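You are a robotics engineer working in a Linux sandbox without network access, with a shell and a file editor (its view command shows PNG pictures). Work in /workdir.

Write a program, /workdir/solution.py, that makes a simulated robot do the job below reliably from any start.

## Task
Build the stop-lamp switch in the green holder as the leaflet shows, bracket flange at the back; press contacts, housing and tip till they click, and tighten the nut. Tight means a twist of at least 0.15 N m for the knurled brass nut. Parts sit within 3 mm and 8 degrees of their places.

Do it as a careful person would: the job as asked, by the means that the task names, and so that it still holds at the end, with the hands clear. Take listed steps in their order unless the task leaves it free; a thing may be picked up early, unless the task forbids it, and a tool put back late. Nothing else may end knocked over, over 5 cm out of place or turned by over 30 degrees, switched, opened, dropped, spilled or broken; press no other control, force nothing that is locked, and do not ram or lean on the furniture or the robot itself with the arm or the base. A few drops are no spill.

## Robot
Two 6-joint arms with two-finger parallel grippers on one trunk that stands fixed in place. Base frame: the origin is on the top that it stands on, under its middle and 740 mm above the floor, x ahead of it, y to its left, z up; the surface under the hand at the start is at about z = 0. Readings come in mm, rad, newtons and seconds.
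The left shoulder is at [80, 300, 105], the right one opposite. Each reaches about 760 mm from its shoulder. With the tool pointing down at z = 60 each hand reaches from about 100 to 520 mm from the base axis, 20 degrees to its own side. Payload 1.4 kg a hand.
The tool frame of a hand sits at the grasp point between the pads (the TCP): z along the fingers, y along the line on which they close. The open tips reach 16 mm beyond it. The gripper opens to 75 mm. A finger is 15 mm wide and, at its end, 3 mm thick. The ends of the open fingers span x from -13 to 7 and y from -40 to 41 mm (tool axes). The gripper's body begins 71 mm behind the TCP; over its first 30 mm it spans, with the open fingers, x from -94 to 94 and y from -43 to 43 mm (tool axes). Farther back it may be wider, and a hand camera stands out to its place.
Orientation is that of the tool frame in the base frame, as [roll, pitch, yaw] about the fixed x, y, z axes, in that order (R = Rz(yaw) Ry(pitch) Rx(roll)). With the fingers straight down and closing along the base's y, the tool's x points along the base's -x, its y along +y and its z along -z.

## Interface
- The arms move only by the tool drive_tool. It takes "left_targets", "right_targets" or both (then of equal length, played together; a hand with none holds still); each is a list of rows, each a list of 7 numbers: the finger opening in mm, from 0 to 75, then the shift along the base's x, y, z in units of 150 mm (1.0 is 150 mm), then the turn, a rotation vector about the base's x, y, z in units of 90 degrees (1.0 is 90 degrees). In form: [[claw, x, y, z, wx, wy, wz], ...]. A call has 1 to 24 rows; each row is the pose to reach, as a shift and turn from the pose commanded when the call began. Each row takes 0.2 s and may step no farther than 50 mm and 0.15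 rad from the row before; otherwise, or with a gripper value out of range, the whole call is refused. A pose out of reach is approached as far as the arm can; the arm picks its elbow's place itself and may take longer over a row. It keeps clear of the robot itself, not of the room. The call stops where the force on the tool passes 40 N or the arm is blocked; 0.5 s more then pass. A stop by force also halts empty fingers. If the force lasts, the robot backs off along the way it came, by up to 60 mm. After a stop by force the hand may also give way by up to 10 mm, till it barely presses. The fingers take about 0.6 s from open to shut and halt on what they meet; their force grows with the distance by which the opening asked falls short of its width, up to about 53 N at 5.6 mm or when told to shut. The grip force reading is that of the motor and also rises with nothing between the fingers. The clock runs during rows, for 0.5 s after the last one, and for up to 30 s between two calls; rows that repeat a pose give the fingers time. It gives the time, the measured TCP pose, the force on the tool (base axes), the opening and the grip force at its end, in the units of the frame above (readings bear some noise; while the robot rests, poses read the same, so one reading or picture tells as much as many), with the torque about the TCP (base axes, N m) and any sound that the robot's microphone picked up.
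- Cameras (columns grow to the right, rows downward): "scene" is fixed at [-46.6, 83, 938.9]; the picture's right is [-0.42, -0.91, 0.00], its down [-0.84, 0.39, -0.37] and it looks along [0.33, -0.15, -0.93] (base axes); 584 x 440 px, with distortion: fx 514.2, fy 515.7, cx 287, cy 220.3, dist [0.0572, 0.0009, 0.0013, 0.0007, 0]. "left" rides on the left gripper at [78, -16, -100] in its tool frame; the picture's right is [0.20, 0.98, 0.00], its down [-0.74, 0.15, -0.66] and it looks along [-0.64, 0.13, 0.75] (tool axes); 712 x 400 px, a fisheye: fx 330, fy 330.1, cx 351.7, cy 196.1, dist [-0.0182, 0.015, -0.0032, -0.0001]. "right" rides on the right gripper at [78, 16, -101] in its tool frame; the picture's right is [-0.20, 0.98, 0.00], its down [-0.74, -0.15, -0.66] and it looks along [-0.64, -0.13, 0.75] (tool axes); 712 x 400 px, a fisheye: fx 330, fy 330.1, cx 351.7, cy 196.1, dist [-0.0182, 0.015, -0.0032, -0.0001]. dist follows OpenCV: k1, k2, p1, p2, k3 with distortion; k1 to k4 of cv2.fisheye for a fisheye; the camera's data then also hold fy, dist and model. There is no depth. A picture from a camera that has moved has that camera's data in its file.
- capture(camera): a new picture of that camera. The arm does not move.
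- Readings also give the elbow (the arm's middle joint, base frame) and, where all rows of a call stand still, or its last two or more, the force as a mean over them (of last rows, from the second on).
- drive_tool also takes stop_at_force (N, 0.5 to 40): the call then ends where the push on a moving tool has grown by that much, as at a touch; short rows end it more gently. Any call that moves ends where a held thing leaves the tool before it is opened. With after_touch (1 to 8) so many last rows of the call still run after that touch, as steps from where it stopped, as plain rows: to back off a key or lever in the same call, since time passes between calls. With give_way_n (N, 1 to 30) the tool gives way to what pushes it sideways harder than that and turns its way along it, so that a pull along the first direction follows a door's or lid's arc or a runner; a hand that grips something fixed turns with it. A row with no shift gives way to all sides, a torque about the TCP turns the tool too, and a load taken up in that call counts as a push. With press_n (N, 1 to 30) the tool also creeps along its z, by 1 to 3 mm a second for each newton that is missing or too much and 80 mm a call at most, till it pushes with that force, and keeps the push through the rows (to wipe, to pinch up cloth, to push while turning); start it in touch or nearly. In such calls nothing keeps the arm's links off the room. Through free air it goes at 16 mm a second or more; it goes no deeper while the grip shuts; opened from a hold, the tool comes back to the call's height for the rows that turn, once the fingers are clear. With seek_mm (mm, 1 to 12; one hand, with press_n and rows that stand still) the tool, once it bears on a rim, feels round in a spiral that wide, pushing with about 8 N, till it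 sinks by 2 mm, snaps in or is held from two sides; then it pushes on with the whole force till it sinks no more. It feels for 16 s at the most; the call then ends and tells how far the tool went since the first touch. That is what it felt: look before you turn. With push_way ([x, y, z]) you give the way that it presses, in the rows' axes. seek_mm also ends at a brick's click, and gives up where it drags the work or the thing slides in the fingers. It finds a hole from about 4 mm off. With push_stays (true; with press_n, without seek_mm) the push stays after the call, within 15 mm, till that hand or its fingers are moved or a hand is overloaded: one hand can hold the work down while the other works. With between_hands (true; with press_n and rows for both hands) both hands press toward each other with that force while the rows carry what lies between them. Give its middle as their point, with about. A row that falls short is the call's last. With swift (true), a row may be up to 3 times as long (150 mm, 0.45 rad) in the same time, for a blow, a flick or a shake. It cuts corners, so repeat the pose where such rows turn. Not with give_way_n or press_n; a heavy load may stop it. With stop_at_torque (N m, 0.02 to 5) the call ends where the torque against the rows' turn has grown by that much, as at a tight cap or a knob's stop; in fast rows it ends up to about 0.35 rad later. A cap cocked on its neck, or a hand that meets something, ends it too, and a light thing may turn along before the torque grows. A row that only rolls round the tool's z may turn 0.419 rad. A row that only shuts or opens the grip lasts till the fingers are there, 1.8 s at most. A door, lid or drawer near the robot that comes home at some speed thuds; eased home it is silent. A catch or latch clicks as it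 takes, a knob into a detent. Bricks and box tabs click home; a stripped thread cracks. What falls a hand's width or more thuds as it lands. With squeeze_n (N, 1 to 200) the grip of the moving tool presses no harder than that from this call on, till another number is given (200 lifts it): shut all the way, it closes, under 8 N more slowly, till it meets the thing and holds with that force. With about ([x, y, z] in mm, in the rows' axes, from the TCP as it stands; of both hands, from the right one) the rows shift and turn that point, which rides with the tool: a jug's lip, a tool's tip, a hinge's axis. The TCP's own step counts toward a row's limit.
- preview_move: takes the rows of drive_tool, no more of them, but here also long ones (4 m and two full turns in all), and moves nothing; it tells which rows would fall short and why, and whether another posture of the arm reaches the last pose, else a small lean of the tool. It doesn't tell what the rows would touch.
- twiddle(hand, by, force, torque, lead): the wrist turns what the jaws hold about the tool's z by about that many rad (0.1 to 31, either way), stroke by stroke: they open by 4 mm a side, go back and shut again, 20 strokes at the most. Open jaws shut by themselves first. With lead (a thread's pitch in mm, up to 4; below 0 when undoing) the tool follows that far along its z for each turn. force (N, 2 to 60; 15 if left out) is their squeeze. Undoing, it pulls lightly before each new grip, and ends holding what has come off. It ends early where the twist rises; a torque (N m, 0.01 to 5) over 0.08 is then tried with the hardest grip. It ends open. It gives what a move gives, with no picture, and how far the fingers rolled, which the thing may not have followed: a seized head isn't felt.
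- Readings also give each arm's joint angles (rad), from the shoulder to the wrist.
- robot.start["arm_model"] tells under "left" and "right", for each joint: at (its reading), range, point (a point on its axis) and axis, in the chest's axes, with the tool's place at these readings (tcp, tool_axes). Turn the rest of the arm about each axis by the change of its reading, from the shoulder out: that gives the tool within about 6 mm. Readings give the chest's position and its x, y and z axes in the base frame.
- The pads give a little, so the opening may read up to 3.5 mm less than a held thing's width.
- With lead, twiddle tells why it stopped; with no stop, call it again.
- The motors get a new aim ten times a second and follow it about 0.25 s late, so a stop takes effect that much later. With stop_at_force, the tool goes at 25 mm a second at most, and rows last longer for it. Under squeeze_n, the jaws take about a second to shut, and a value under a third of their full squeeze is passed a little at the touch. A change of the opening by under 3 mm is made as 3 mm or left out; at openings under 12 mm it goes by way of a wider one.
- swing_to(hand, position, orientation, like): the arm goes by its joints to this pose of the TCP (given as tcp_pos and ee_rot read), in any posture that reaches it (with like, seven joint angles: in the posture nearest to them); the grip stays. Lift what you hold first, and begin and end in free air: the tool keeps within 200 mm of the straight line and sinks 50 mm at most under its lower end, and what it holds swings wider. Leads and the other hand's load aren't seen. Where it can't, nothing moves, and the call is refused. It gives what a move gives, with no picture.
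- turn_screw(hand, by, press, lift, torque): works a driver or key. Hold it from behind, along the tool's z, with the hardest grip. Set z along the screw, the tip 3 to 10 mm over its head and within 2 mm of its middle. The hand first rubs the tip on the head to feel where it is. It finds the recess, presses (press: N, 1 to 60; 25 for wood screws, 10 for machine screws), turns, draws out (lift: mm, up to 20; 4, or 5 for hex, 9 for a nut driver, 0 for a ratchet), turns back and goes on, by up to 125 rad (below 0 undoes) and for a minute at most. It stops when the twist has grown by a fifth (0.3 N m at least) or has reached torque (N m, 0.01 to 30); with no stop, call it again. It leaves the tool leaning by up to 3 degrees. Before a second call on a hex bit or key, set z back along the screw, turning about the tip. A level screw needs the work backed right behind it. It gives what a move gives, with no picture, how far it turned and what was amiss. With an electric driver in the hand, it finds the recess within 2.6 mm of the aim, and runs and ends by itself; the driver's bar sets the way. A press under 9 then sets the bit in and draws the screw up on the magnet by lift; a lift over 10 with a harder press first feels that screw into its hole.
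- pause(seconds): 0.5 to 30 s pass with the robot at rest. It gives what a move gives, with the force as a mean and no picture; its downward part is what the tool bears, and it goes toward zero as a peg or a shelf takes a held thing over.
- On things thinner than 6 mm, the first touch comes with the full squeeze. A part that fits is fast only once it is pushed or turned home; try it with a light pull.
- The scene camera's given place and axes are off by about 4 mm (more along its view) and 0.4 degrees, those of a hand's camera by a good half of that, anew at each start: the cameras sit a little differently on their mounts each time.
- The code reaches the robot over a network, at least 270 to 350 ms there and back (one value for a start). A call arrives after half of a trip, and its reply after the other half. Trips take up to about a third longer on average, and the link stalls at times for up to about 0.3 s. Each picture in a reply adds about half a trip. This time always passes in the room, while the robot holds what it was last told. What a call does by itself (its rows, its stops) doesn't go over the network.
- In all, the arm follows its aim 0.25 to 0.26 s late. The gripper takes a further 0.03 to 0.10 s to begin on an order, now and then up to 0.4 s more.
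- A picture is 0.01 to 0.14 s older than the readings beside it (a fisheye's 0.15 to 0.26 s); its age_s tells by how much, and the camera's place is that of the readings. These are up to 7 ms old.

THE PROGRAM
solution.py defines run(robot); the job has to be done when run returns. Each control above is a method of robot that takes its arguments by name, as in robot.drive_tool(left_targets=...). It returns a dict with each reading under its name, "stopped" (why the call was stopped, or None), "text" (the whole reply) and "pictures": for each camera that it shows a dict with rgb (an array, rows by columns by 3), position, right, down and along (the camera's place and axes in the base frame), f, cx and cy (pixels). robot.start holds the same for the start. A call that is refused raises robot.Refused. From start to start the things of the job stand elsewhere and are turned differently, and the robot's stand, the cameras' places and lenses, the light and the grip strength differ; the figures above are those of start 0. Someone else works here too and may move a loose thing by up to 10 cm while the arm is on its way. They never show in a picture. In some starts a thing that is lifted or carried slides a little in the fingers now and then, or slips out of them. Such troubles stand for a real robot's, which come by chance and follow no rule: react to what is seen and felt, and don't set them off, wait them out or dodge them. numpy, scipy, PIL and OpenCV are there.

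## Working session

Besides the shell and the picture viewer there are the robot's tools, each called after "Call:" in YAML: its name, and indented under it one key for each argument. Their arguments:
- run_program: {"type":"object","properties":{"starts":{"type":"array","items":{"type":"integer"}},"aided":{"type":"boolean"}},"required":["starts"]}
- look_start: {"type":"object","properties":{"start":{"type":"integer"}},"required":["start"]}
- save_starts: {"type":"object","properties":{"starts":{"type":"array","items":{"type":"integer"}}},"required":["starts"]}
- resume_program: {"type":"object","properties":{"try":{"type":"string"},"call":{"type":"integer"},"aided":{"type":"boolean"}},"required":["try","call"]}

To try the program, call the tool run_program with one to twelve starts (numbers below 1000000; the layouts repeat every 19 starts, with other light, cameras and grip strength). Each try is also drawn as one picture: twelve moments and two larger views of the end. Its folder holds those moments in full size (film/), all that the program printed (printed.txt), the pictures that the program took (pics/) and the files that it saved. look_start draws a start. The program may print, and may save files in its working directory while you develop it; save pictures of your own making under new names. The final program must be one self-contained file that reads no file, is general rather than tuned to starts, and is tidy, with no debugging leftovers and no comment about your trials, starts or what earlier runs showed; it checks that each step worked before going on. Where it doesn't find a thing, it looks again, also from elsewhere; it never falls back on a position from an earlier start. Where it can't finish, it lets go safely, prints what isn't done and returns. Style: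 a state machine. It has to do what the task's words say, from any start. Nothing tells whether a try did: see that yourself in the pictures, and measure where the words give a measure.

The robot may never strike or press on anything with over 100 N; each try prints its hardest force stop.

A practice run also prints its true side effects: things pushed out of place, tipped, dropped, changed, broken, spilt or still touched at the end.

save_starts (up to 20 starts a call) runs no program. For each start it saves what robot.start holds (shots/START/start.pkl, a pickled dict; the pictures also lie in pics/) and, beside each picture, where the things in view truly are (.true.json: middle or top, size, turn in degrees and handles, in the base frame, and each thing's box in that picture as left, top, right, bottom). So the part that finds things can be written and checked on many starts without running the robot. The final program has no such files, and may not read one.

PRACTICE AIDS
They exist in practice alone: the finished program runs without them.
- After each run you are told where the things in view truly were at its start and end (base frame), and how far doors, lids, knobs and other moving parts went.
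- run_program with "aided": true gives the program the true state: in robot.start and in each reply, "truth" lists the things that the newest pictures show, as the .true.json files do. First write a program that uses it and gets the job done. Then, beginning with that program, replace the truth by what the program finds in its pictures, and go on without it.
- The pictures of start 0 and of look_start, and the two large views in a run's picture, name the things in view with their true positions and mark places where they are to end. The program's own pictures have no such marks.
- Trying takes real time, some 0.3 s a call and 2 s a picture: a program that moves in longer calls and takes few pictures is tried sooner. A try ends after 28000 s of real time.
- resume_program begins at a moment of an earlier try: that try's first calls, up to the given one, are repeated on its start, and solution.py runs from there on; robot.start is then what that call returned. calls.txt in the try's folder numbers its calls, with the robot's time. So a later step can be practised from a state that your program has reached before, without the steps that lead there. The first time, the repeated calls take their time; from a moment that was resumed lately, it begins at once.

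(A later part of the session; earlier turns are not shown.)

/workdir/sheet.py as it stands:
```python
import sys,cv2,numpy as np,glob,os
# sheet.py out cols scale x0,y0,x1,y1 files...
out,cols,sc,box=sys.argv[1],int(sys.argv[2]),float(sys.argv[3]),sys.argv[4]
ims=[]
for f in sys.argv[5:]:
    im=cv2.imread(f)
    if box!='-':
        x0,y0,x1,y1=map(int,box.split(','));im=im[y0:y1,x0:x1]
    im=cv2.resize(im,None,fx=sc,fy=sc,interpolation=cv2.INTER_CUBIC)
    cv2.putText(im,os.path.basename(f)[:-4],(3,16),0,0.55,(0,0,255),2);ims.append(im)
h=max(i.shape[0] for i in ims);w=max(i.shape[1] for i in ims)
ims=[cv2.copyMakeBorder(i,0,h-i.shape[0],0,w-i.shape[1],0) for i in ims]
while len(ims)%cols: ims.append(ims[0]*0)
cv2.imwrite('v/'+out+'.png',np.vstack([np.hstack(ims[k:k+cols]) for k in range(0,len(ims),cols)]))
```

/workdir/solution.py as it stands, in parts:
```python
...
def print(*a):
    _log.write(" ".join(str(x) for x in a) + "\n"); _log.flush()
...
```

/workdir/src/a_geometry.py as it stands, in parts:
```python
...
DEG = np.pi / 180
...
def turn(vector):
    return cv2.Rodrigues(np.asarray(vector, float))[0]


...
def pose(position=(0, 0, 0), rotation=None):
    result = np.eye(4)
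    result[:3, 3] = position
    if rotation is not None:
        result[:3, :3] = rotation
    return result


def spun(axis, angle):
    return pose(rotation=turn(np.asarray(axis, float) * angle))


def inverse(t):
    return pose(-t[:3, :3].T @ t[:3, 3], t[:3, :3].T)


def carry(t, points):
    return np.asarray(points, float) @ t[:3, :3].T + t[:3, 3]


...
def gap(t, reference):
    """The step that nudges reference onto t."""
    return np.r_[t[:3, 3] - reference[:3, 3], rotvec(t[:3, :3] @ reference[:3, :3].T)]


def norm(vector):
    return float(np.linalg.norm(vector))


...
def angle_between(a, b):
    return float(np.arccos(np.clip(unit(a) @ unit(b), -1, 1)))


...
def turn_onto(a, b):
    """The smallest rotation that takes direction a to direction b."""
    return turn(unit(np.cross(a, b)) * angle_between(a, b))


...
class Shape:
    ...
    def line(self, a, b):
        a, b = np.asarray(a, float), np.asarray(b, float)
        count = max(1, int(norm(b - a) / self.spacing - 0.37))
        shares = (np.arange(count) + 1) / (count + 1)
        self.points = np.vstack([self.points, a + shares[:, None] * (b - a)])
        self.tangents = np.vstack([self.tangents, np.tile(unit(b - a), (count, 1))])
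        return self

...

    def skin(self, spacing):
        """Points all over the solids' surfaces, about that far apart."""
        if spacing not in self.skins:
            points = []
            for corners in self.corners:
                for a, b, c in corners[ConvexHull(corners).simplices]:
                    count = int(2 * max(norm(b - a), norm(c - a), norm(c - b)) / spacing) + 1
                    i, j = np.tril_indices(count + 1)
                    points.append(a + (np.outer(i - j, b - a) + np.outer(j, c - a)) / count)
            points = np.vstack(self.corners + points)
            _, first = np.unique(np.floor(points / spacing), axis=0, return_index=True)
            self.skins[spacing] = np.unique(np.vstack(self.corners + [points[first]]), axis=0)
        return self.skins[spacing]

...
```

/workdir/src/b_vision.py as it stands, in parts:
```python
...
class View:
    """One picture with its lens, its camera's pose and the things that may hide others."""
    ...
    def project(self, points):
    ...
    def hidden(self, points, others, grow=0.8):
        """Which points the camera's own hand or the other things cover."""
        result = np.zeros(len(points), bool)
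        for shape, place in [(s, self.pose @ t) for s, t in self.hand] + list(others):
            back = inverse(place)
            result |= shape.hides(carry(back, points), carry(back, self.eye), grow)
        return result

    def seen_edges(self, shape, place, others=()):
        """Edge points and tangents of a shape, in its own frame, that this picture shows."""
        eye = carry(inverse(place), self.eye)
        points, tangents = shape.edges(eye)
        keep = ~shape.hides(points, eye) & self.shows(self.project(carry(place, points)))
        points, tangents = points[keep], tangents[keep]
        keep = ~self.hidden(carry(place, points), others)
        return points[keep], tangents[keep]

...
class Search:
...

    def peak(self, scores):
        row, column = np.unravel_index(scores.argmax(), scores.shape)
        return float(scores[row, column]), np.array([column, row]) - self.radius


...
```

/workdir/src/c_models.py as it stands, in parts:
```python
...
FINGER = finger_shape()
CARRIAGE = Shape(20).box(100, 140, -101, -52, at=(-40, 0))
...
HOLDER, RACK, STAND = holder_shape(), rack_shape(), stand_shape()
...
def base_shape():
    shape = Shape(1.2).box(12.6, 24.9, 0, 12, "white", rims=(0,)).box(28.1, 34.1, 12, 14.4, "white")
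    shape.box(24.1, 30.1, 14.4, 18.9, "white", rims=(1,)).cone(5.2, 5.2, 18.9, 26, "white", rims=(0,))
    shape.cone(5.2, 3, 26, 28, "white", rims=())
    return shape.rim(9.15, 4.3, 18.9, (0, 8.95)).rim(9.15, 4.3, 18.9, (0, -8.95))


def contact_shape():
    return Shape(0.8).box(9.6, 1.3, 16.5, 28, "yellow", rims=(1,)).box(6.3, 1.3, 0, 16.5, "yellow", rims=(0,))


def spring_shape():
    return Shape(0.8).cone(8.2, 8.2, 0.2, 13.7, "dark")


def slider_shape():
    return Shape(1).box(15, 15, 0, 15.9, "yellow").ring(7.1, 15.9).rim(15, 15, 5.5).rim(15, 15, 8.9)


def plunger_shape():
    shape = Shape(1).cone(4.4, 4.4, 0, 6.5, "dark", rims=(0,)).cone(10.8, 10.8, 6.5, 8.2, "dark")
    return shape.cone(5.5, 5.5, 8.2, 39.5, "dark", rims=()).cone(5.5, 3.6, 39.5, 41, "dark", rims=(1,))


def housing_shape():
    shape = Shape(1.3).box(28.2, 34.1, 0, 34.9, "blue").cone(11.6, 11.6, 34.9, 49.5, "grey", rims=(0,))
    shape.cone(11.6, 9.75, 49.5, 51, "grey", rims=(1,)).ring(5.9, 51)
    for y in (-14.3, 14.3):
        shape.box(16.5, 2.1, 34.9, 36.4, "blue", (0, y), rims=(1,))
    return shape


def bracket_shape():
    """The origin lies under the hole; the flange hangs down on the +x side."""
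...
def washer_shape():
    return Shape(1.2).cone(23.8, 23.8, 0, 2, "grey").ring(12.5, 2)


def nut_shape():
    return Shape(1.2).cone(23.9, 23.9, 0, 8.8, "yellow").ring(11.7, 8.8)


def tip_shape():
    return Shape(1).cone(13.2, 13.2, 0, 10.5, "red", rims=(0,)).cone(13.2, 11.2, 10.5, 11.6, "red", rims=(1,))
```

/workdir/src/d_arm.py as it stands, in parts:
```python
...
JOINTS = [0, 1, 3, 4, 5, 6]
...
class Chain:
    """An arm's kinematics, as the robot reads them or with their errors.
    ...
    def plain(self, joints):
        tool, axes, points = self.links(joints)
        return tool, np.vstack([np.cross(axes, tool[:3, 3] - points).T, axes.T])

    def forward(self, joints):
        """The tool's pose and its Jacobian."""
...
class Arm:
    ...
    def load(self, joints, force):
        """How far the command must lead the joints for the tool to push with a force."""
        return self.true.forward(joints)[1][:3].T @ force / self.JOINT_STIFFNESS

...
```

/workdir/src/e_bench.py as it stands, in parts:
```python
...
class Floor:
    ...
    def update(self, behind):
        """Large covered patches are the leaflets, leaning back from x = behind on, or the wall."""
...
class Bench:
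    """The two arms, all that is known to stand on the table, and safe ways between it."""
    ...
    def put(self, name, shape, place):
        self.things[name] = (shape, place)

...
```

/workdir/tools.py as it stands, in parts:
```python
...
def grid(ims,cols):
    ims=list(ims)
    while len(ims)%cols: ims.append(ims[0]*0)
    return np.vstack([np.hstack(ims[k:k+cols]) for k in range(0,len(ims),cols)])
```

```bash
cd /workdir; cat runs/006_start0/log.txt | cut -c1-700; python3 - <<'E'
from dev import *
np.set_printoptions(precision=1)
L=pickle.load(open('runs/006_start0/L.pkl','rb'))
st=pickle.load(open('runs/005_start0/state.pkl','rb'))
c=Chain(st['start'],'right');c.errors=st['arms']['right']['errors'];H=st['holder']
for r in L:
    if 'tool' not in r: continue
    Tc=inverse(H)@c.forward(r['cmd'])[0]
    print('%-7s'%r['tag'],'z%5.1f'%Tc[2,3],'vis-cmd',(r['tool'][:3,3]-Tc[:3,3]).round(2).tolist(),'lag',((r['cmd']-r['read2'])*1e3).round(0).astype(int),'vis-read',((r['vis']-r['read2'])*1e3).round(0).astype(int),'F',r['reply']['right_contact_force'],round(r['agree'],2))
E
```

```text
way [-1.  1.  1. -1.  1. -1.] [-0.    0.    0.02 -0.02  0.   -0.  ]
t: 269.3
left_tcp_pos: [248.5, 357.3, 127.4]
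left_ee_rot: [-3.096, -0.015, -2.845]
left_contact_force: [-0.2, 0.1, 0.2]
left_wrist_torque: [0.02, -0.03, -0.01]
left_opening: 75.1
left_gripper_force: 0.0
left_joint angles: [-0.326, -0.103, 0.0, 1.918, 1.344, 1.525, -0.031]
left_elbow: [53.0, 298.1, 367.9]
right_tcp_pos: [302.1, -75.7, 40.3]
right_ee_rot: [3.107, 0.0, 3.098]
right_contact_force: [-2.9, -2.1, -0.6]
right_wrist_torque: [0.02, 0.03, 0.02]
right_opening: 0.0
right_gripper_force: 38.3
right_joint angles: [0.649, 0.367, 0.0, 1.728, 1.023, 1.545, 0.693]
right_elbow: [151.0, -231.0, 351.0]
right joints allow a turn about the tool's z of: [1.396, -2.793]
chest position: [-0.1, -0.1, 104.9]
chest axes: [[1.0, 0.0, 0.0], [0.0, 1.0, 0.0], [0.0, 0.0, 1.0]]
stopped in row 10 (right hand): the force on the tool changed by as much as was asked; the commanded pose now lies on the row's line, as far along as the tool got
t: 281.6
left_tcp_pos: [248.5, 357.3, 127.4]
left_ee_rot: [-3.096, -0.015, -2.845]
left_contact_force: [0.3, 0.5, -0.4]
left_mean force: [-0.12, 0.1, 0.04]
left_wrist_torque: [-0.02, 0.0, 0.02]
left_opening: 75.1
left_gripper_force: 0.0
left_joint angles: [-0.326, -0.103, 0.0, 1.918, 1.344, 1.525, -0.031]
left_elbow: [53.0, 298.1, 367.9]
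right_tcp_pos: [300.1, -74.3, 38.6]
right_ee_rot: [3.11, 0.003, 3.101]
right_contact_force: [1.9, 0.9, 20.8]
right_mean force: [1.19, -0.04, 19.68]
right_wrist_torque: [-0.13, -0.16, 0.01]
right_opening: 0.0
right_gripper_force: 37.9
right_joint angles: [0.658, 0.367, 0.0, 1.737, 1.016, 1.548, 0.698]
right_elbow: [151.1, -229.9, 350.9]
right joints allow a turn about the tool's z of: [1.396, -2.967]
chest position: [-0.1, -0.1, 104.9]
chest axes: [[1.0, 0.0, 0.0002], [0.0, 1.0, -0.0001], [-0.0002, 0.0001, 1.0]]
{'stopped': None, 'text': 'right hand would fall short: row 2 (row 2: joint 4 at its end (1 is at the shoulder); short by 96.0 mm and 0.0 rad; no clear posture reaches the last pose from here; it does with the tool turned by [0.524, -0.017, 0.0] rad about the base axes)', 'right hand would fall short': 'row 2 (row 2: joint 4 at its end (1 is at the shoulder); short by 96.0 mm and 0.0 rad; no clear posture reaches the last pose from here; it does with the tool turned by [0.524, -0.017, 0.0] rad about the base axes)', 'pictures': {}}
{'stopped': None, 'text': "right hand would fall short: row 1, 2 (row 1: the arm would meet the robot's body; short by 35.0 mm and 0.0 rad; no clear posture reaches the last pose from here)", 'right hand would fall short': "row 1, 2 (row 1: the arm would meet the robot's body; short by 35.0 mm and 0.0 rad; no clear posture reaches the last pose from here)", 'pictures': {}}
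arrive  z 91.0 vis-cmd [-2.62, -1.73, -0.05] lag [ -1  10 -16   6   1   9] vis-read [ 3  0 -3  4  6  3] F [-3.3, -1.4, -1.0] 0.96
settle  z 66.0 vis-cmd [-1.98, 1.76, 2.07] lag [-3  3  0 -5  5 -9] vis-read [ 3  0 -3  3  4  3] F [-0.1, 0.3, 1.7] 0.94
settle  z 66.0 vis-cmd [-2.47, 0.31, 1.07] lag [ 0  4 -5 -4  9 -4] vis-read [ 2  1 -3  2  5  3] F [-2.4, -1.5, 0.4] 0.93
settle  z 66.0 vis-cmd [-2.24, 0.88, 1.15] lag [ -2   5  -6  -2   6 -10] vis-read [ 2  0 -4  3  4  3] F [0.4, 0.5, 1.2] 0.93
settle  z 66.0 vis-cmd [-1.57, 1.0, 1.53] lag [ 0  4 -4 -1 10 -5] vis-read [ 2  1 -4  3  4  3] F [0.9, 0.6, 1.7] 0.93
settle  z 66.0 vis-cmd [-2.48, 1.66, 2.33] lag [ -2   6  -3  -3   9 -11] vis-read [ 3  0 -4  3  5  4] F [-0.3, -0.8, 1.2] 0.95
settle  z 66.0 vis-cmd [-3.08, 0.54, 0.3] lag [-1  3 -8 -2  9 -6] vis-read [ 3 -1 -2  2  4  3] F [-2.6, -0.4, -1.1] 0.93
delta   z 67.3 vis-cmd [-2.04, 1.69, 1.34] lag [-2  5 -6  1 10 -8] vis-read [ 1  0 -3  3  2  1] F [-0.9, -0.5, 1.4] 0.94
delta   z 65.5 vis-cmd [-2.0, 1.23, 1.87] lag [ 0  3 -1 -4 10 -7] vis-read [ 3 -1 -3  3  5  3] F [0.1, -0.3, 1.6] 0.94
delta   z 65.7 vis-cmd [-2.16, 1.64, 2.04] lag [-1  2  0 -5 10 -9] vis-read [ 3 -1 -2  2  4  3] F [0.1, 1.6, 1.4] 0.94
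delta   z 66.4 vis-cmd [-1.91, 1.56, 1.87] lag [-1  2 -1 -4  9 -8] vis-read [ 2  0 -5  4  4  3] F [-0.8, 0.5, 1.0] 0.93
delta   z 66.9 vis-cmd [-2.74, 1.32, 2.25] lag [-1  5 -3 -4 11 -7] vis-read [ 3  0 -4  4  5  4] F [-1.7, -0.5, 1.6] 0.93
delta   z 64.7 vis-cmd [-1.77, 1.69, 1.38] lag [-1  3 -2 -1 11 -6] vis-read [ 2 -1 -3  2  4  2] F [0.1, -0.3, 1.6] 0.92
dither  z 66.0 vis-cmd [-0.39, -0.71, -1.22] lag [ -1   3 -11   7   1   1] vis-read [ 0  2 -4  2  6  2] F [-0.5, -1.2, -1.8] 0.93
dither  z 66.0 vis-cmd [0.15, 0.16, -0.25] lag [-2 -3  1 -1  0  0] vis-read [ 1  1 -4  3  6  3] F [0.6, 0.9, 1.8] 0.92
dither  z 66.0 vis-cmd [0.49, -0.64, -0.97] lag [-1  1 -6  6  0  3] vis-read [-1  2 -3  2  5  1] F [2.0, 1.5, 0.7] 0.92
dither  z 66.0 vis-cmd [1.42, 0.48, -0.23] lag [ 0  1 -3  7  0  1] vis-read [ 2  0 -2  0  7  2] F [-3.5, -1.6, -1.2] 0.93
dither  z 66.0 vis-cmd [0.06, 0.25, -0.99] lag [-2  1 -6  6 -1 -1] vis-read [ 1  2 -4  2  6  2] F [-0.9, -1.4, -1.6] 0.92
settle  z 66.0 vis-cmd [-2.9, 1.74, 1.67] lag [-3  6 -5 -2  8 -9] vis-read [ 3  0 -3  3  5  4] F [-0.9, -0.5, 1.1] 0.94
down    z 62.0 vis-cmd [-2.07, 1.68, 1.86] lag [-3  6 -4  0  8 -8] vis-read [ 2 -1 -2  2  4  3] F [-0.5, 0.0, 2.1] 0.94
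down    z 58.0 vis-cmd [-1.96, 1.62, 1.82] lag [-3  5 -4 -1  8 -8] vis-read [ 1 -1 -3  2  4  2] F [-0.4, -0.3, 2.3] 0.93
down    z 54.0 vis-cmd [-1.82, 1.76, 1.8] lag [-3  5 -4  1  8 -7] vis-read [ 2 -1 -3  2  5  3] F [-0.8, 0.6, 0.6] 0.94
down    z 50.0 vis-cmd [-2.22, 1.31, 2.16] lag [-2  9 -7 -1  8 -8] vis-read [ 2  1 -5  3  4  2] F [-1.1, 0.2, 1.2] 0.95
down    z 46.0 vis-cmd [-1.05, 1.53, 1.74] lag [-1  4 -2 -1  8 -7] vis-read [ 2  1 -5  4  4  2] F [-0.7, 0.3, 1.3] 0.92
over    z 46.0 vis-cmd [-1.05, 0.77, 0.56] lag [ 1  3 -5  1  9 -7] vis-read [ 1  2 -5  3  4  1] F [-1.0, 0.1, 1.1] 0.92
press   z 42.0 vis-cmd [-1.46, 0.32, 1.38] lag [ 0  7 -8  0  8 -6] vis-read [ 0  2 -6  3  3  1] F [0.4, 0.4, 0.9] 0.9
press   z 40.0 vis-cmd [-1.72, 0.13, 1.14] lag [ -2   9 -11   2   9  -7] vis-read [-1  1 -4  2  4  1] F [0.6, 0.3, 1.3] 0.89
press   z 39.0 vis-cmd [-1.74, 0.09, 1.88] lag [ 0  9 -8 -1  9 -6] vis-read [ 0  1 -5  3  5  2] F [-1.8, -0.6, 0.8] 0.89
press   z 38.0 vis-cmd [-1.66, 0.06, 1.87] lag [ 1  7 -6 -3  9 -6] vis-read [ 0  1 -4  3  3  1] F [-2.5, -0.8, 2.7] 0.9
press   z 37.0 vis-cmd [-1.67, 0.05, 2.8] lag [ 0 10 -6 -4  9 -6] vis-read [-1  1 -5  3  3  1] F [2.5, 2.1, 7.8] 0.9
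press   z 36.0 vis-cmd [-1.66, 0.06, 3.81] lag [ 1 10 -4 -8  9 -6] vis-read [ 0  0 -6  4  3  1] F [-1.1, -1.3, 7.1] 0.9
press   z 34.0 vis-cmd [-1.66, 0.06, 5.81] lag [  0  12   1 -15   9  -6] vis-read [-1  0 -6  4  3  1] F [0.8, -0.2, 9.5] 0.9
press   z 32.0 vis-cmd [-1.63, 0.01, 7.83] lag [  3  13   6 -21  13  -4] vis-read [ 0 -1 -6  4  3  1] F [0.4, 0.5, 13.4] 0.9
press   z 30.0 vis-cmd [-3.02, 0.23, 8.11] lag [  2  17   6 -24  17  -2] vis-read [-1 -1 -2  1  0  0] F [2.6, 0.6, 22.2] 0.46
press   z 27.0 vis-cmd [-4.14, -0.29, 10.0] lag [  1  22   7 -32  18  -2] vis-read [-1  0 -2  1  0 -1] F [2.7, -0.4, 23.8] 0.46
press   z 24.0 vis-cmd [-4.89, -0.83, 12.29] lag [  2  25  11 -42  20  -1] vis-read [-1 -1 -1  1  1 -1] F [0.8, -0.5, 26.7] 0.39
press   z 21.0 vis-cmd [-5.34, -1.28, 12.57] lag [  3  25  12 -46  21   0] vis-read [-1 -1 -1  1  1  0] F [3.4, -1.1, 28.8] 0.21
press   z 18.0 vis-cmd [-5.74, -1.26, 14.6] lag [  3  28  15 -53  23   0] vis-read [-1 -1 -1  1  0  0] F [0.9, -2.8, 31.2] 0.21
up      z 50.0 vis-cmd [0.67, -0.58, -3.84] lag [  4  -1 -14  14  11   1] vis-read [-3  3 -3 -1  3  1] F [0.7, 0.2, -2.0] 0.91
stop8   z 40.3 vis-cmd [0.6, 0.01, -0.39] lag [-2 -1 -2  2  1 -1] vis-read [-1  1 -3  2  5  1] F [-2.9, -2.1, -0.6] 0.9
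still   z 40.3 vis-cmd [-0.4, 0.77, -0.44] lag [-5 -3  0  2 -3 -2] vis-read [-1 -1 -1  2  0 -1] F [-2.8, -2.5, -0.2] 0.46
up      z 50.0 vis-cmd [1.01, 1.06, -2.16] lag [-7 -7  2  3 -3  0] vis-read [-3  3 -4  1  4  1] F [-0.4, -0.7, -1.5] 0.91
over    z 41.0 vis-cmd [-1.1, 1.86, 1.5] lag [ -7   2   1  -4  -3 -10] vis-read [ 2  2 -5  4  4  2] F [0.2, -0.3, 1.6] 0.91
press_n z 41.0 vis-cmd [-3.11, 1.34, -3.04] lag [ -5   3 -19  18   9  -4] vis-read [-1  0 -1  2  0  0] F [1.9, 0.9, 20.8] 0.45
still   z 41.0 vis-cmd [-3.04, 1.45, -3.02] lag [ -5   3 -19  17   9  -4] vis-read [-1  0 -1  1  0 -1] F [2.4, -0.2, 21.1] 0.36
up      z 50.0 vis-cmd [-1.35, 1.25, -10.15] lag [ -5  -8 -34  41   9  -4] vis-read [-3  1 -4  2  3  1] F [-2.7, -2.9, 2.1] 0.89
```

```bash
cd /workdir && ls runs/006_start0/pics/*.png | wc -l; ls runs/006_start0/pics/*.png | head -3; python3 sheet.py a 5 0.42 - $(ls runs/006_start0/pics/*right.png | awk 'NR%4==1' | head -20)
```

```text
46
runs/006_start0/pics/091_right.png
runs/006_start0/pics/096_right.png
runs/006_start0/pics/099_right.png
```

View /workdir/v/a.png

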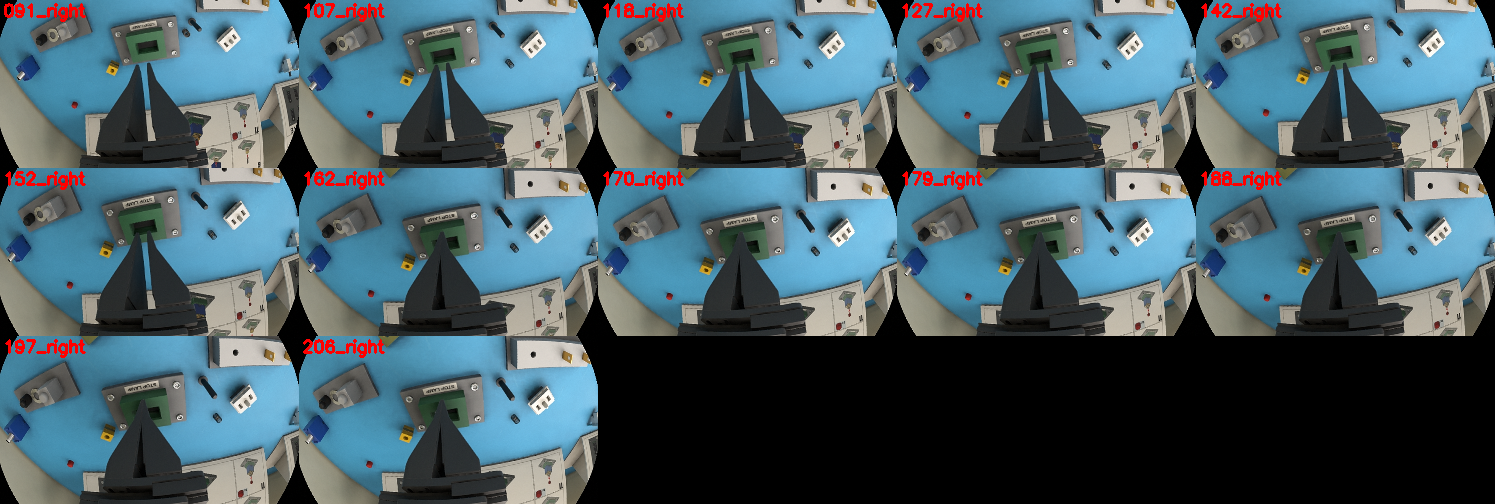

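```bash
cd /workdir && python3 - <<'E'
from dev import *
np.set_printoptions(precision=2)
L=pickle.load(open('runs/006_start0/L.pkl','rb'))
st=pickle.load(open('runs/005_start0/state.pkl','rb'))
c=Chain(st['start'],'right');c.errors=st['arms']['right']['errors'];H=st['holder']
G=[r for r in L if 'tool' in r and r['agree']>.8 and r['tag'] in('settle','delta','dither','down')]
for key in('read','read2','ang'):
    D=np.array([gap(r['tool'],inverse(H)@c.forward(r[key] if key!='ang' else np.array(r['reply']['right_joint angles'])[JOINTS])[0]) for r in G])*[1,1,1,1e3,1e3,1e3]
    print(key,D.mean(0),D.std(0),D[:12].std(0))
P=[r for r in L if r['tag']=='press']
for r in P:
    J=c.plain(r['read2'])[1];w=np.r_[r['reply']['right_contact_force'],np.array(r['reply']['right_wrist_torque'])*1e3]
    print((-(J.T@w)/1e3),((r['cmd']-r['read2'])*1e3).round(),np.array(r['reply']['right_joint angles'])[JOINTS].tolist())
E
cat runs/006_start0/calls.txt | sed -n 68,80p; ls runs/006_start0/pics/*.png | head -8; python3 sheet.py a 4 1.6 380,0,600,200 $(ls runs/006_start0/pics/*right.png | head -4)
```

```text
read [-0.17  0.47 -0.35 -3.51 -2.48 -0.16] [0.4  0.3  0.25 0.85 0.9  1.  ] [0.16 0.1  0.18 0.62 0.62 0.73]
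read2 [ 0.3   0.18  0.61 -3.36 -3.21 -0.6 ] [0.33 0.27 0.23 0.85 0.7  0.71] [0.16 0.11 0.14 0.77 0.43 0.53]
ang [-0.22  0.48 -0.4  -3.68 -2.27 -0.2 ] [0.46 0.31 0.29 1.11 1.07 1.09] [0.22 0.17 0.23 0.84 0.86 0.62]
[ 0.    0.25  0.31  0.05  0.05 -0.03] [-0.  7. -8. -0.  8. -6.] [0.653, 0.361, 1.721, 1.037, 1.548, 0.7]
[ 0.07  0.4   0.44  0.08  0.03 -0.03] [ -2.   9. -11.   2.   9.  -7.] [0.654, 0.361, 1.731, 1.026, 1.548, 0.7]
[-0.24  0.08 -0.44 -0.51  0.16  0.01] [-0.  9. -8. -1.  9. -6.] [0.653, 0.363, 1.731, 1.026, 1.548, 0.7]
[-0.31  0.68 -0.19 -0.66  0.2  -0.02] [ 1.  7. -6. -3.  9. -6.] [0.653, 0.367, 1.731, 1.025, 1.548, 0.7]
[ 0.08  2.62  2.69  0.57  0.17 -0.13] [-0. 10. -6. -4.  9. -6.] [0.653, 0.365, 1.733, 1.023, 1.548, 0.7]
[ 0.09  2.16  1.08 -0.51  0.11  0.03] [ 1. 10. -4. -8.  9. -6.] [0.653, 0.367, 1.733, 1.023, 1.548, 0.7]
[ 0.24  2.93  2.15 -0.18  0.12 -0.01] [  0.  12.   1. -15.   9.  -6.] [0.653, 0.367, 1.733, 1.023, 1.548, 0.7]
[-0.01  4.17  3.05 -0.23  0.32 -0.06] [  3.  13.   6. -21.  13.  -4.] [0.649, 0.367, 1.735, 1.021, 1.545, 0.698]
[ 0.41  7.01  5.51 -0.02  0.38 -0.03] [  2.  17.   6. -24.  17.  -2.] [0.651, 0.365, 1.738, 1.016, 1.539, 0.696]
[ 0.68  7.48  5.71 -0.17  0.28  0.  ] [  1.  22.   7. -32.  18.  -2.] [0.651, 0.365, 1.745, 1.012, 1.539, 0.696]
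[ 0.3   8.27  5.83 -0.61  0.51 -0.01] [  2.  25.  11. -42.  20.  -1.] [0.651, 0.365, 1.749, 1.012, 1.538, 0.695]
[ 1.02  8.97  6.73 -0.34  0.25  0.  ] [  3.  25.  12. -46.  21.  -0.] [0.649, 0.368, 1.756, 1.005, 1.536, 0.695]
[ 0.93  9.56  6.34 -1.05  0.33  0.01] [  3.  28.  15. -53.  23.  -0.] [0.649, 0.368, 1.759, 1.002, 1.534, 0.695]
68 122.7 s capture
69 125.6 s drive_tool
70 127.6 s drive_tool
71 130.3 s drive_tool
72 130.8 s capture
73 132.8 s drive_tool
74 134.3 s drive_tool
75 136.5 s drive_tool
76 136.9 s capture
77 138.6 s drive_tool
78 140.9 s drive_tool
79 141.4 s capture
80 143.1 s drive_tool
runs/006_start0/pics/091_right.png
runs/006_start0/pics/096_right.png
runs/006_start0/pics/099_right.png
runs/006_start0/pics/103_right.png
runs/006_start0/pics/107_right.png
runs/006_start0/pics/110_right.png
runs/006_start0/pics/114_right.png
runs/006_start0/pics/116_right.png
```

View /workdir/v/a.png

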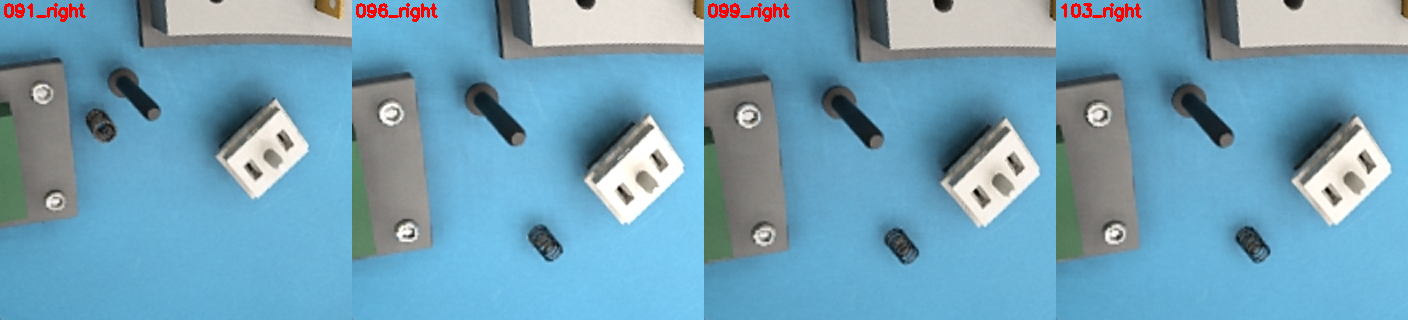

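```bash
cd /workdir
python3 - <<'E'
s=open('/workdir/src/c_models.py').read()
s+='''

class Kind:
    """A kind of thing: its shape and colour, its symmetry and the ways in which it can lie."""

    def __init__(self, shape, tint, fold, centre, flips=False):
        self.shape, self.tint, self.fold, self.flips = shape, tint, fold, flips
        self.centre = np.array(centre, float)
        self.corners = np.vstack(shape.corners)
        self.size = 2 * np.linalg.norm(self.corners - self.centre, axis=1).max()
        self.rests = self.find_rests()

    def twins(self, steps=1):
        """The turns that leave the thing looking the same; a round one has as many as asked."""
        count = self.fold or steps
        turns = [spun(Z, 2 * np.pi * index / count) for index in range(count)]
        over = pose(self.centre) @ spun(X, np.pi) @ pose(-self.centre)
        return turns + [over @ t for t in turns] * self.flips

    def find_rests(self):
        """Poses on the plane z = 0 that the thing keeps, the most upright first."""
        hull = ConvexHull(self.corners).equations
        depths = -(hull[:, :3] @ self.centre + hull[:, 3])
        downs = []
        for plane, depth in sorted(zip(hull, depths), key=lambda pair: pair[0][2]):
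            foot = self.centre + depth * plane[:3]
            stable = (hull[:, :3] @ foot + hull[:, 3]).max() < 0.01
            alike = [twin[:3, :3] @ plane[:3] for twin in self.twins(64)]
            if stable and all(angle_between(a, b) > 9 * DEG for a in alike for b, _ in downs):
                downs.append((plane[:3], depth))
        rests = []
        for down, depth in downs:
            rotation = turn_onto(down, -Z) if down[2] < 0.999 else turn(X * np.pi)
            rests.append(pose(depth * Z - rotation @ self.centre, rotation))
        return rests

    def yaws(self, rest):
        """The turns about the vertical that make a rest look different."""
        period = 2 * np.pi
        if abs(rest[2, 2]) > 0.99:
            period = period / self.fold if self.fold else 0.1
        elif self.flips:
            period = np.pi
        return np.arange(0, period - 0.01, 10 * DEG)


KINDS = {"base": Kind(base_shape(), "white", 2, (0, 0, 13)),
         "contact": Kind(contact_shape(), "yellow", 2, (0, 0, 15)),
         "spring": Kind(spring_shape(), "dark", 0, (0, 0, 6.95), flips=True),
         "slider": Kind(slider_shape(), "yellow", 4, (0, 0, 8)),
         "plunger": Kind(plunger_shape(), "dark", 0, (0, 0, 20)),
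         "housing": Kind(housing_shape(), "blue", 2, (0, 0, 22)),
         "bracket": Kind(bracket_shape(), "yellow", 1, (8.3, 0, -3.4)),
         "washer": Kind(washer_shape(), "grey", 0, (0, 0, 1), flips=True),
         "nut": Kind(nut_shape(), "yellow", 0, (0, 0, 4.4), flips=True),
         "tip": Kind(tip_shape(), "red", 0, (0, 0, 6)),
         "rack": Kind(RACK, "grey", 1, (0, 0, 10)),
         "stand": Kind(STAND, "grey", 1, (0, 0, 5))}
'''
open('/workdir/src/c_models.py','w').write(s)
s=open('/workdir/src/b_vision.py').read()
s=s.replace('''    def seen_edges(self, shape''','''    def mask(self, things, corner=(0, 0), size=None, tint=None):
        """The pixels that things cover, or only their solids of one colour."""
        image = np.zeros(self.blind.shape if size is None else (size, size), np.uint8)
        for shape, place in things:
            for corners, own in zip(shape.outlines(), shape.tints):
                world = carry(place, corners)
                world = world[(world - self.eye) @ self.pose[:3, 2] > 0.15 * np.linalg.norm(world - self.eye, axis=1)]
                if len(world) > 2 and tint in (None, own):
                    hull = cv2.convexHull(np.int32((self.project(world) - corner) * 8))
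                    cv2.fillConvexPoly(image, hull, 1, shift=3)
        return image

    def own_hand(self):
        return [(shape, self.pose @ place) for shape, place in self.hand]

    def seen_edges(self, shape''')
s=s.replace("in [(s, self.pose @ t) for s, t in self.hand] + list(others):","in self.own_hand() + list(others):")
s=s.replace('''    def peak(self, scores):''','''    def fill_scores(self, shape, place, tint, colour, open_view):
        """How well a colour fills a shape's outline and ends there, where the view is open."""
        size = 2 * (self.half - self.radius) + 1
        inside = self.view.mask([(shape, place)], self.corner + self.radius, size, tint)
        whole = self.view.mask([(shape, place)], self.corner + self.radius, size)
        width = 2 * int(2 + 0.12 * np.sqrt(whole.sum())) + 1
        around = cv2.dilate(whole, np.ones((width, width), np.uint8)) - whole
        hit, area, spill = (cv2.matchTemplate(image, np.float32(kernel), cv2.TM_CCORR) for image, kernel
                            in ((colour, inside), (open_view, inside), (colour, around)))
        return hit / (0.8 * area + 0.2 * inside.sum() + 1.5 * spill + 1)

    def peak(self, scores):''')
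open('/workdir/src/b_vision.py','w').write(s)
s=open('/workdir/src/a_geometry.py').read()
s=s.replace('''    def skin(self, spacing):''','''    def outlines(self):
        """Each solid's corners, for drawing it."""
        return self.corners

    def skin(self, spacing):''')
open('/workdir/src/a_geometry.py','w').write(s)
E
sed -i 's/shape.outlines()/shape.corners/' src/b_vision.py && python3 - <<'E'
s=open('/workdir/src/a_geometry.py').read()
s=s.replace('''    def outlines(self):
        """Each solid's corners, for drawing it."""
        return self.corners

''','')
open('/workdir/src/a_geometry.py','w').write(s)
E
cat >> dev.py <<'E'
class Stub:
    def __init__(s,start): s.start=start
def make_view(d,b):
    v=View(d);v.pose=d['pose'];v.joints=d['joints'];v.registered=d['registered']
    if d['side']: v.arm=getattr(b,d['side']);v.hand=list(zip([FINGER,FINGER,CARRIAGE],d['hand']))
    return v
def load_state(path):
    st=pickle.load(open(path,'rb'));b=Bench(Stub(st['start']));b.put('holder',HOLDER,st['holder']);b.floor.free=st['free']
    for a in(b.left,b.right):
        d=dict(st['arms'][a.side]);a.true.errors=d.pop('errors');a.__dict__.update(d)
    return b,[make_view(d,b) for d in st['views']]
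def truth(n):
    T={}
    for f in glob.glob(f'/workdir/shots/{n%19}/pics/*.true.json'):
        for t in json.load(open(f))['things']: T[t['name'].split()[-1] if 'switch plunger' not in t['name'] else 'x']=t
    return T
E
python3 - <<'E'
from dev import *
for k,K in KINDS.items(): print(k,round(K.size),[(round(np.degrees(np.arccos(r[2,2]))),round(carry(r,K.centre)[2],1),len(K.yaws(r))) for r in K.rests])
b,V=load_state('runs/005_start6/state.pkl')
ims=[]
col=dict(table=(60,30,0),green=(0,200,0),blue=(255,0,0),yellow=(0,220,220),red=(0,0,255),grey=(120,120,120),white=(130,130,130),dark=(160,0,160))
for v in [V[i] for i in(9,12,23,27)]:
    o=sum(v.tints[k][...,None]*np.array(c) for k,c in col.items()).clip(0,255).astype(np.uint8)
    o[cv2.morphologyEx(v.mask(v.own_hand()),cv2.MORPH_GRADIENT,np.ones((2,2)))>0]=255
    ims+=[v.rgb[...,::-1],o]
cv2.imwrite('v/a.png',grid(ims,2))
E
```

```text
base 44 [(0, np.float64(13.0), 18), (57, np.float64(12.3), 36), (69, np.float64(16.3), 36), (90, np.float64(17.0), 36), (90, np.float64(14.0), 36), (114, np.float64(13.4), 36), (139, np.float64(12.3), 36), (146, np.float64(13.3), 36), (180, np.float64(15.0), 18)]
contact 31 [(0, np.float64(15.0), 18), (84, np.float64(4.6), 36), (90, np.float64(0.6), 36), (180, np.float64(13.0), 18)]
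spring 16 [(0, np.float64(6.8), 1), (90, np.float64(4.0), 18)]
slider 27 [(0, np.float64(8.0), 9), (90, np.float64(7.5), 36), (180, np.float64(7.9), 9)]
plunger 42 [(0, np.float64(20.0), 1), (95, np.float64(4.3), 36), (180, np.float64(21.0), 1)]
housing 62 [(0, np.float64(22.0), 18), (90, np.float64(17.0), 36), (90, np.float64(14.1), 36), (127, np.float64(21.4), 36), (180, np.float64(29.0), 18)]
bracket 53 [(34, np.float64(9.6), 36), (90, np.float64(13.0), 36), (90, np.float64(9.7), 36), (90, np.float64(13.0), 36), (180, np.float64(5.4), 36)]
washer 24 [(0, np.float64(1.0), 1), (90, np.float64(11.7), 18)]
nut 25 [(0, np.float64(4.4), 1), (90, np.float64(11.7), 18)]
tip 18 [(0, np.float64(6.0), 1), (90, np.float64(6.5), 36), (132, np.float64(7.8), 36), (180, np.float64(5.6), 1)]
rack 128 [(0, np.float64(9.7), 36), (116, np.float64(17.5), 36), (116, np.float64(17.5), 36), (180, np.float64(11.4), 36)]
stand 128 [(0, np.float64(4.7), 36), (113, np.float64(20.1), 36), (118, np.float64(19.4), 36), (145, np.float64(21.8), 36), (168, np.float64(23.2), 36), (168, np.float64(23.2), 36)]
```

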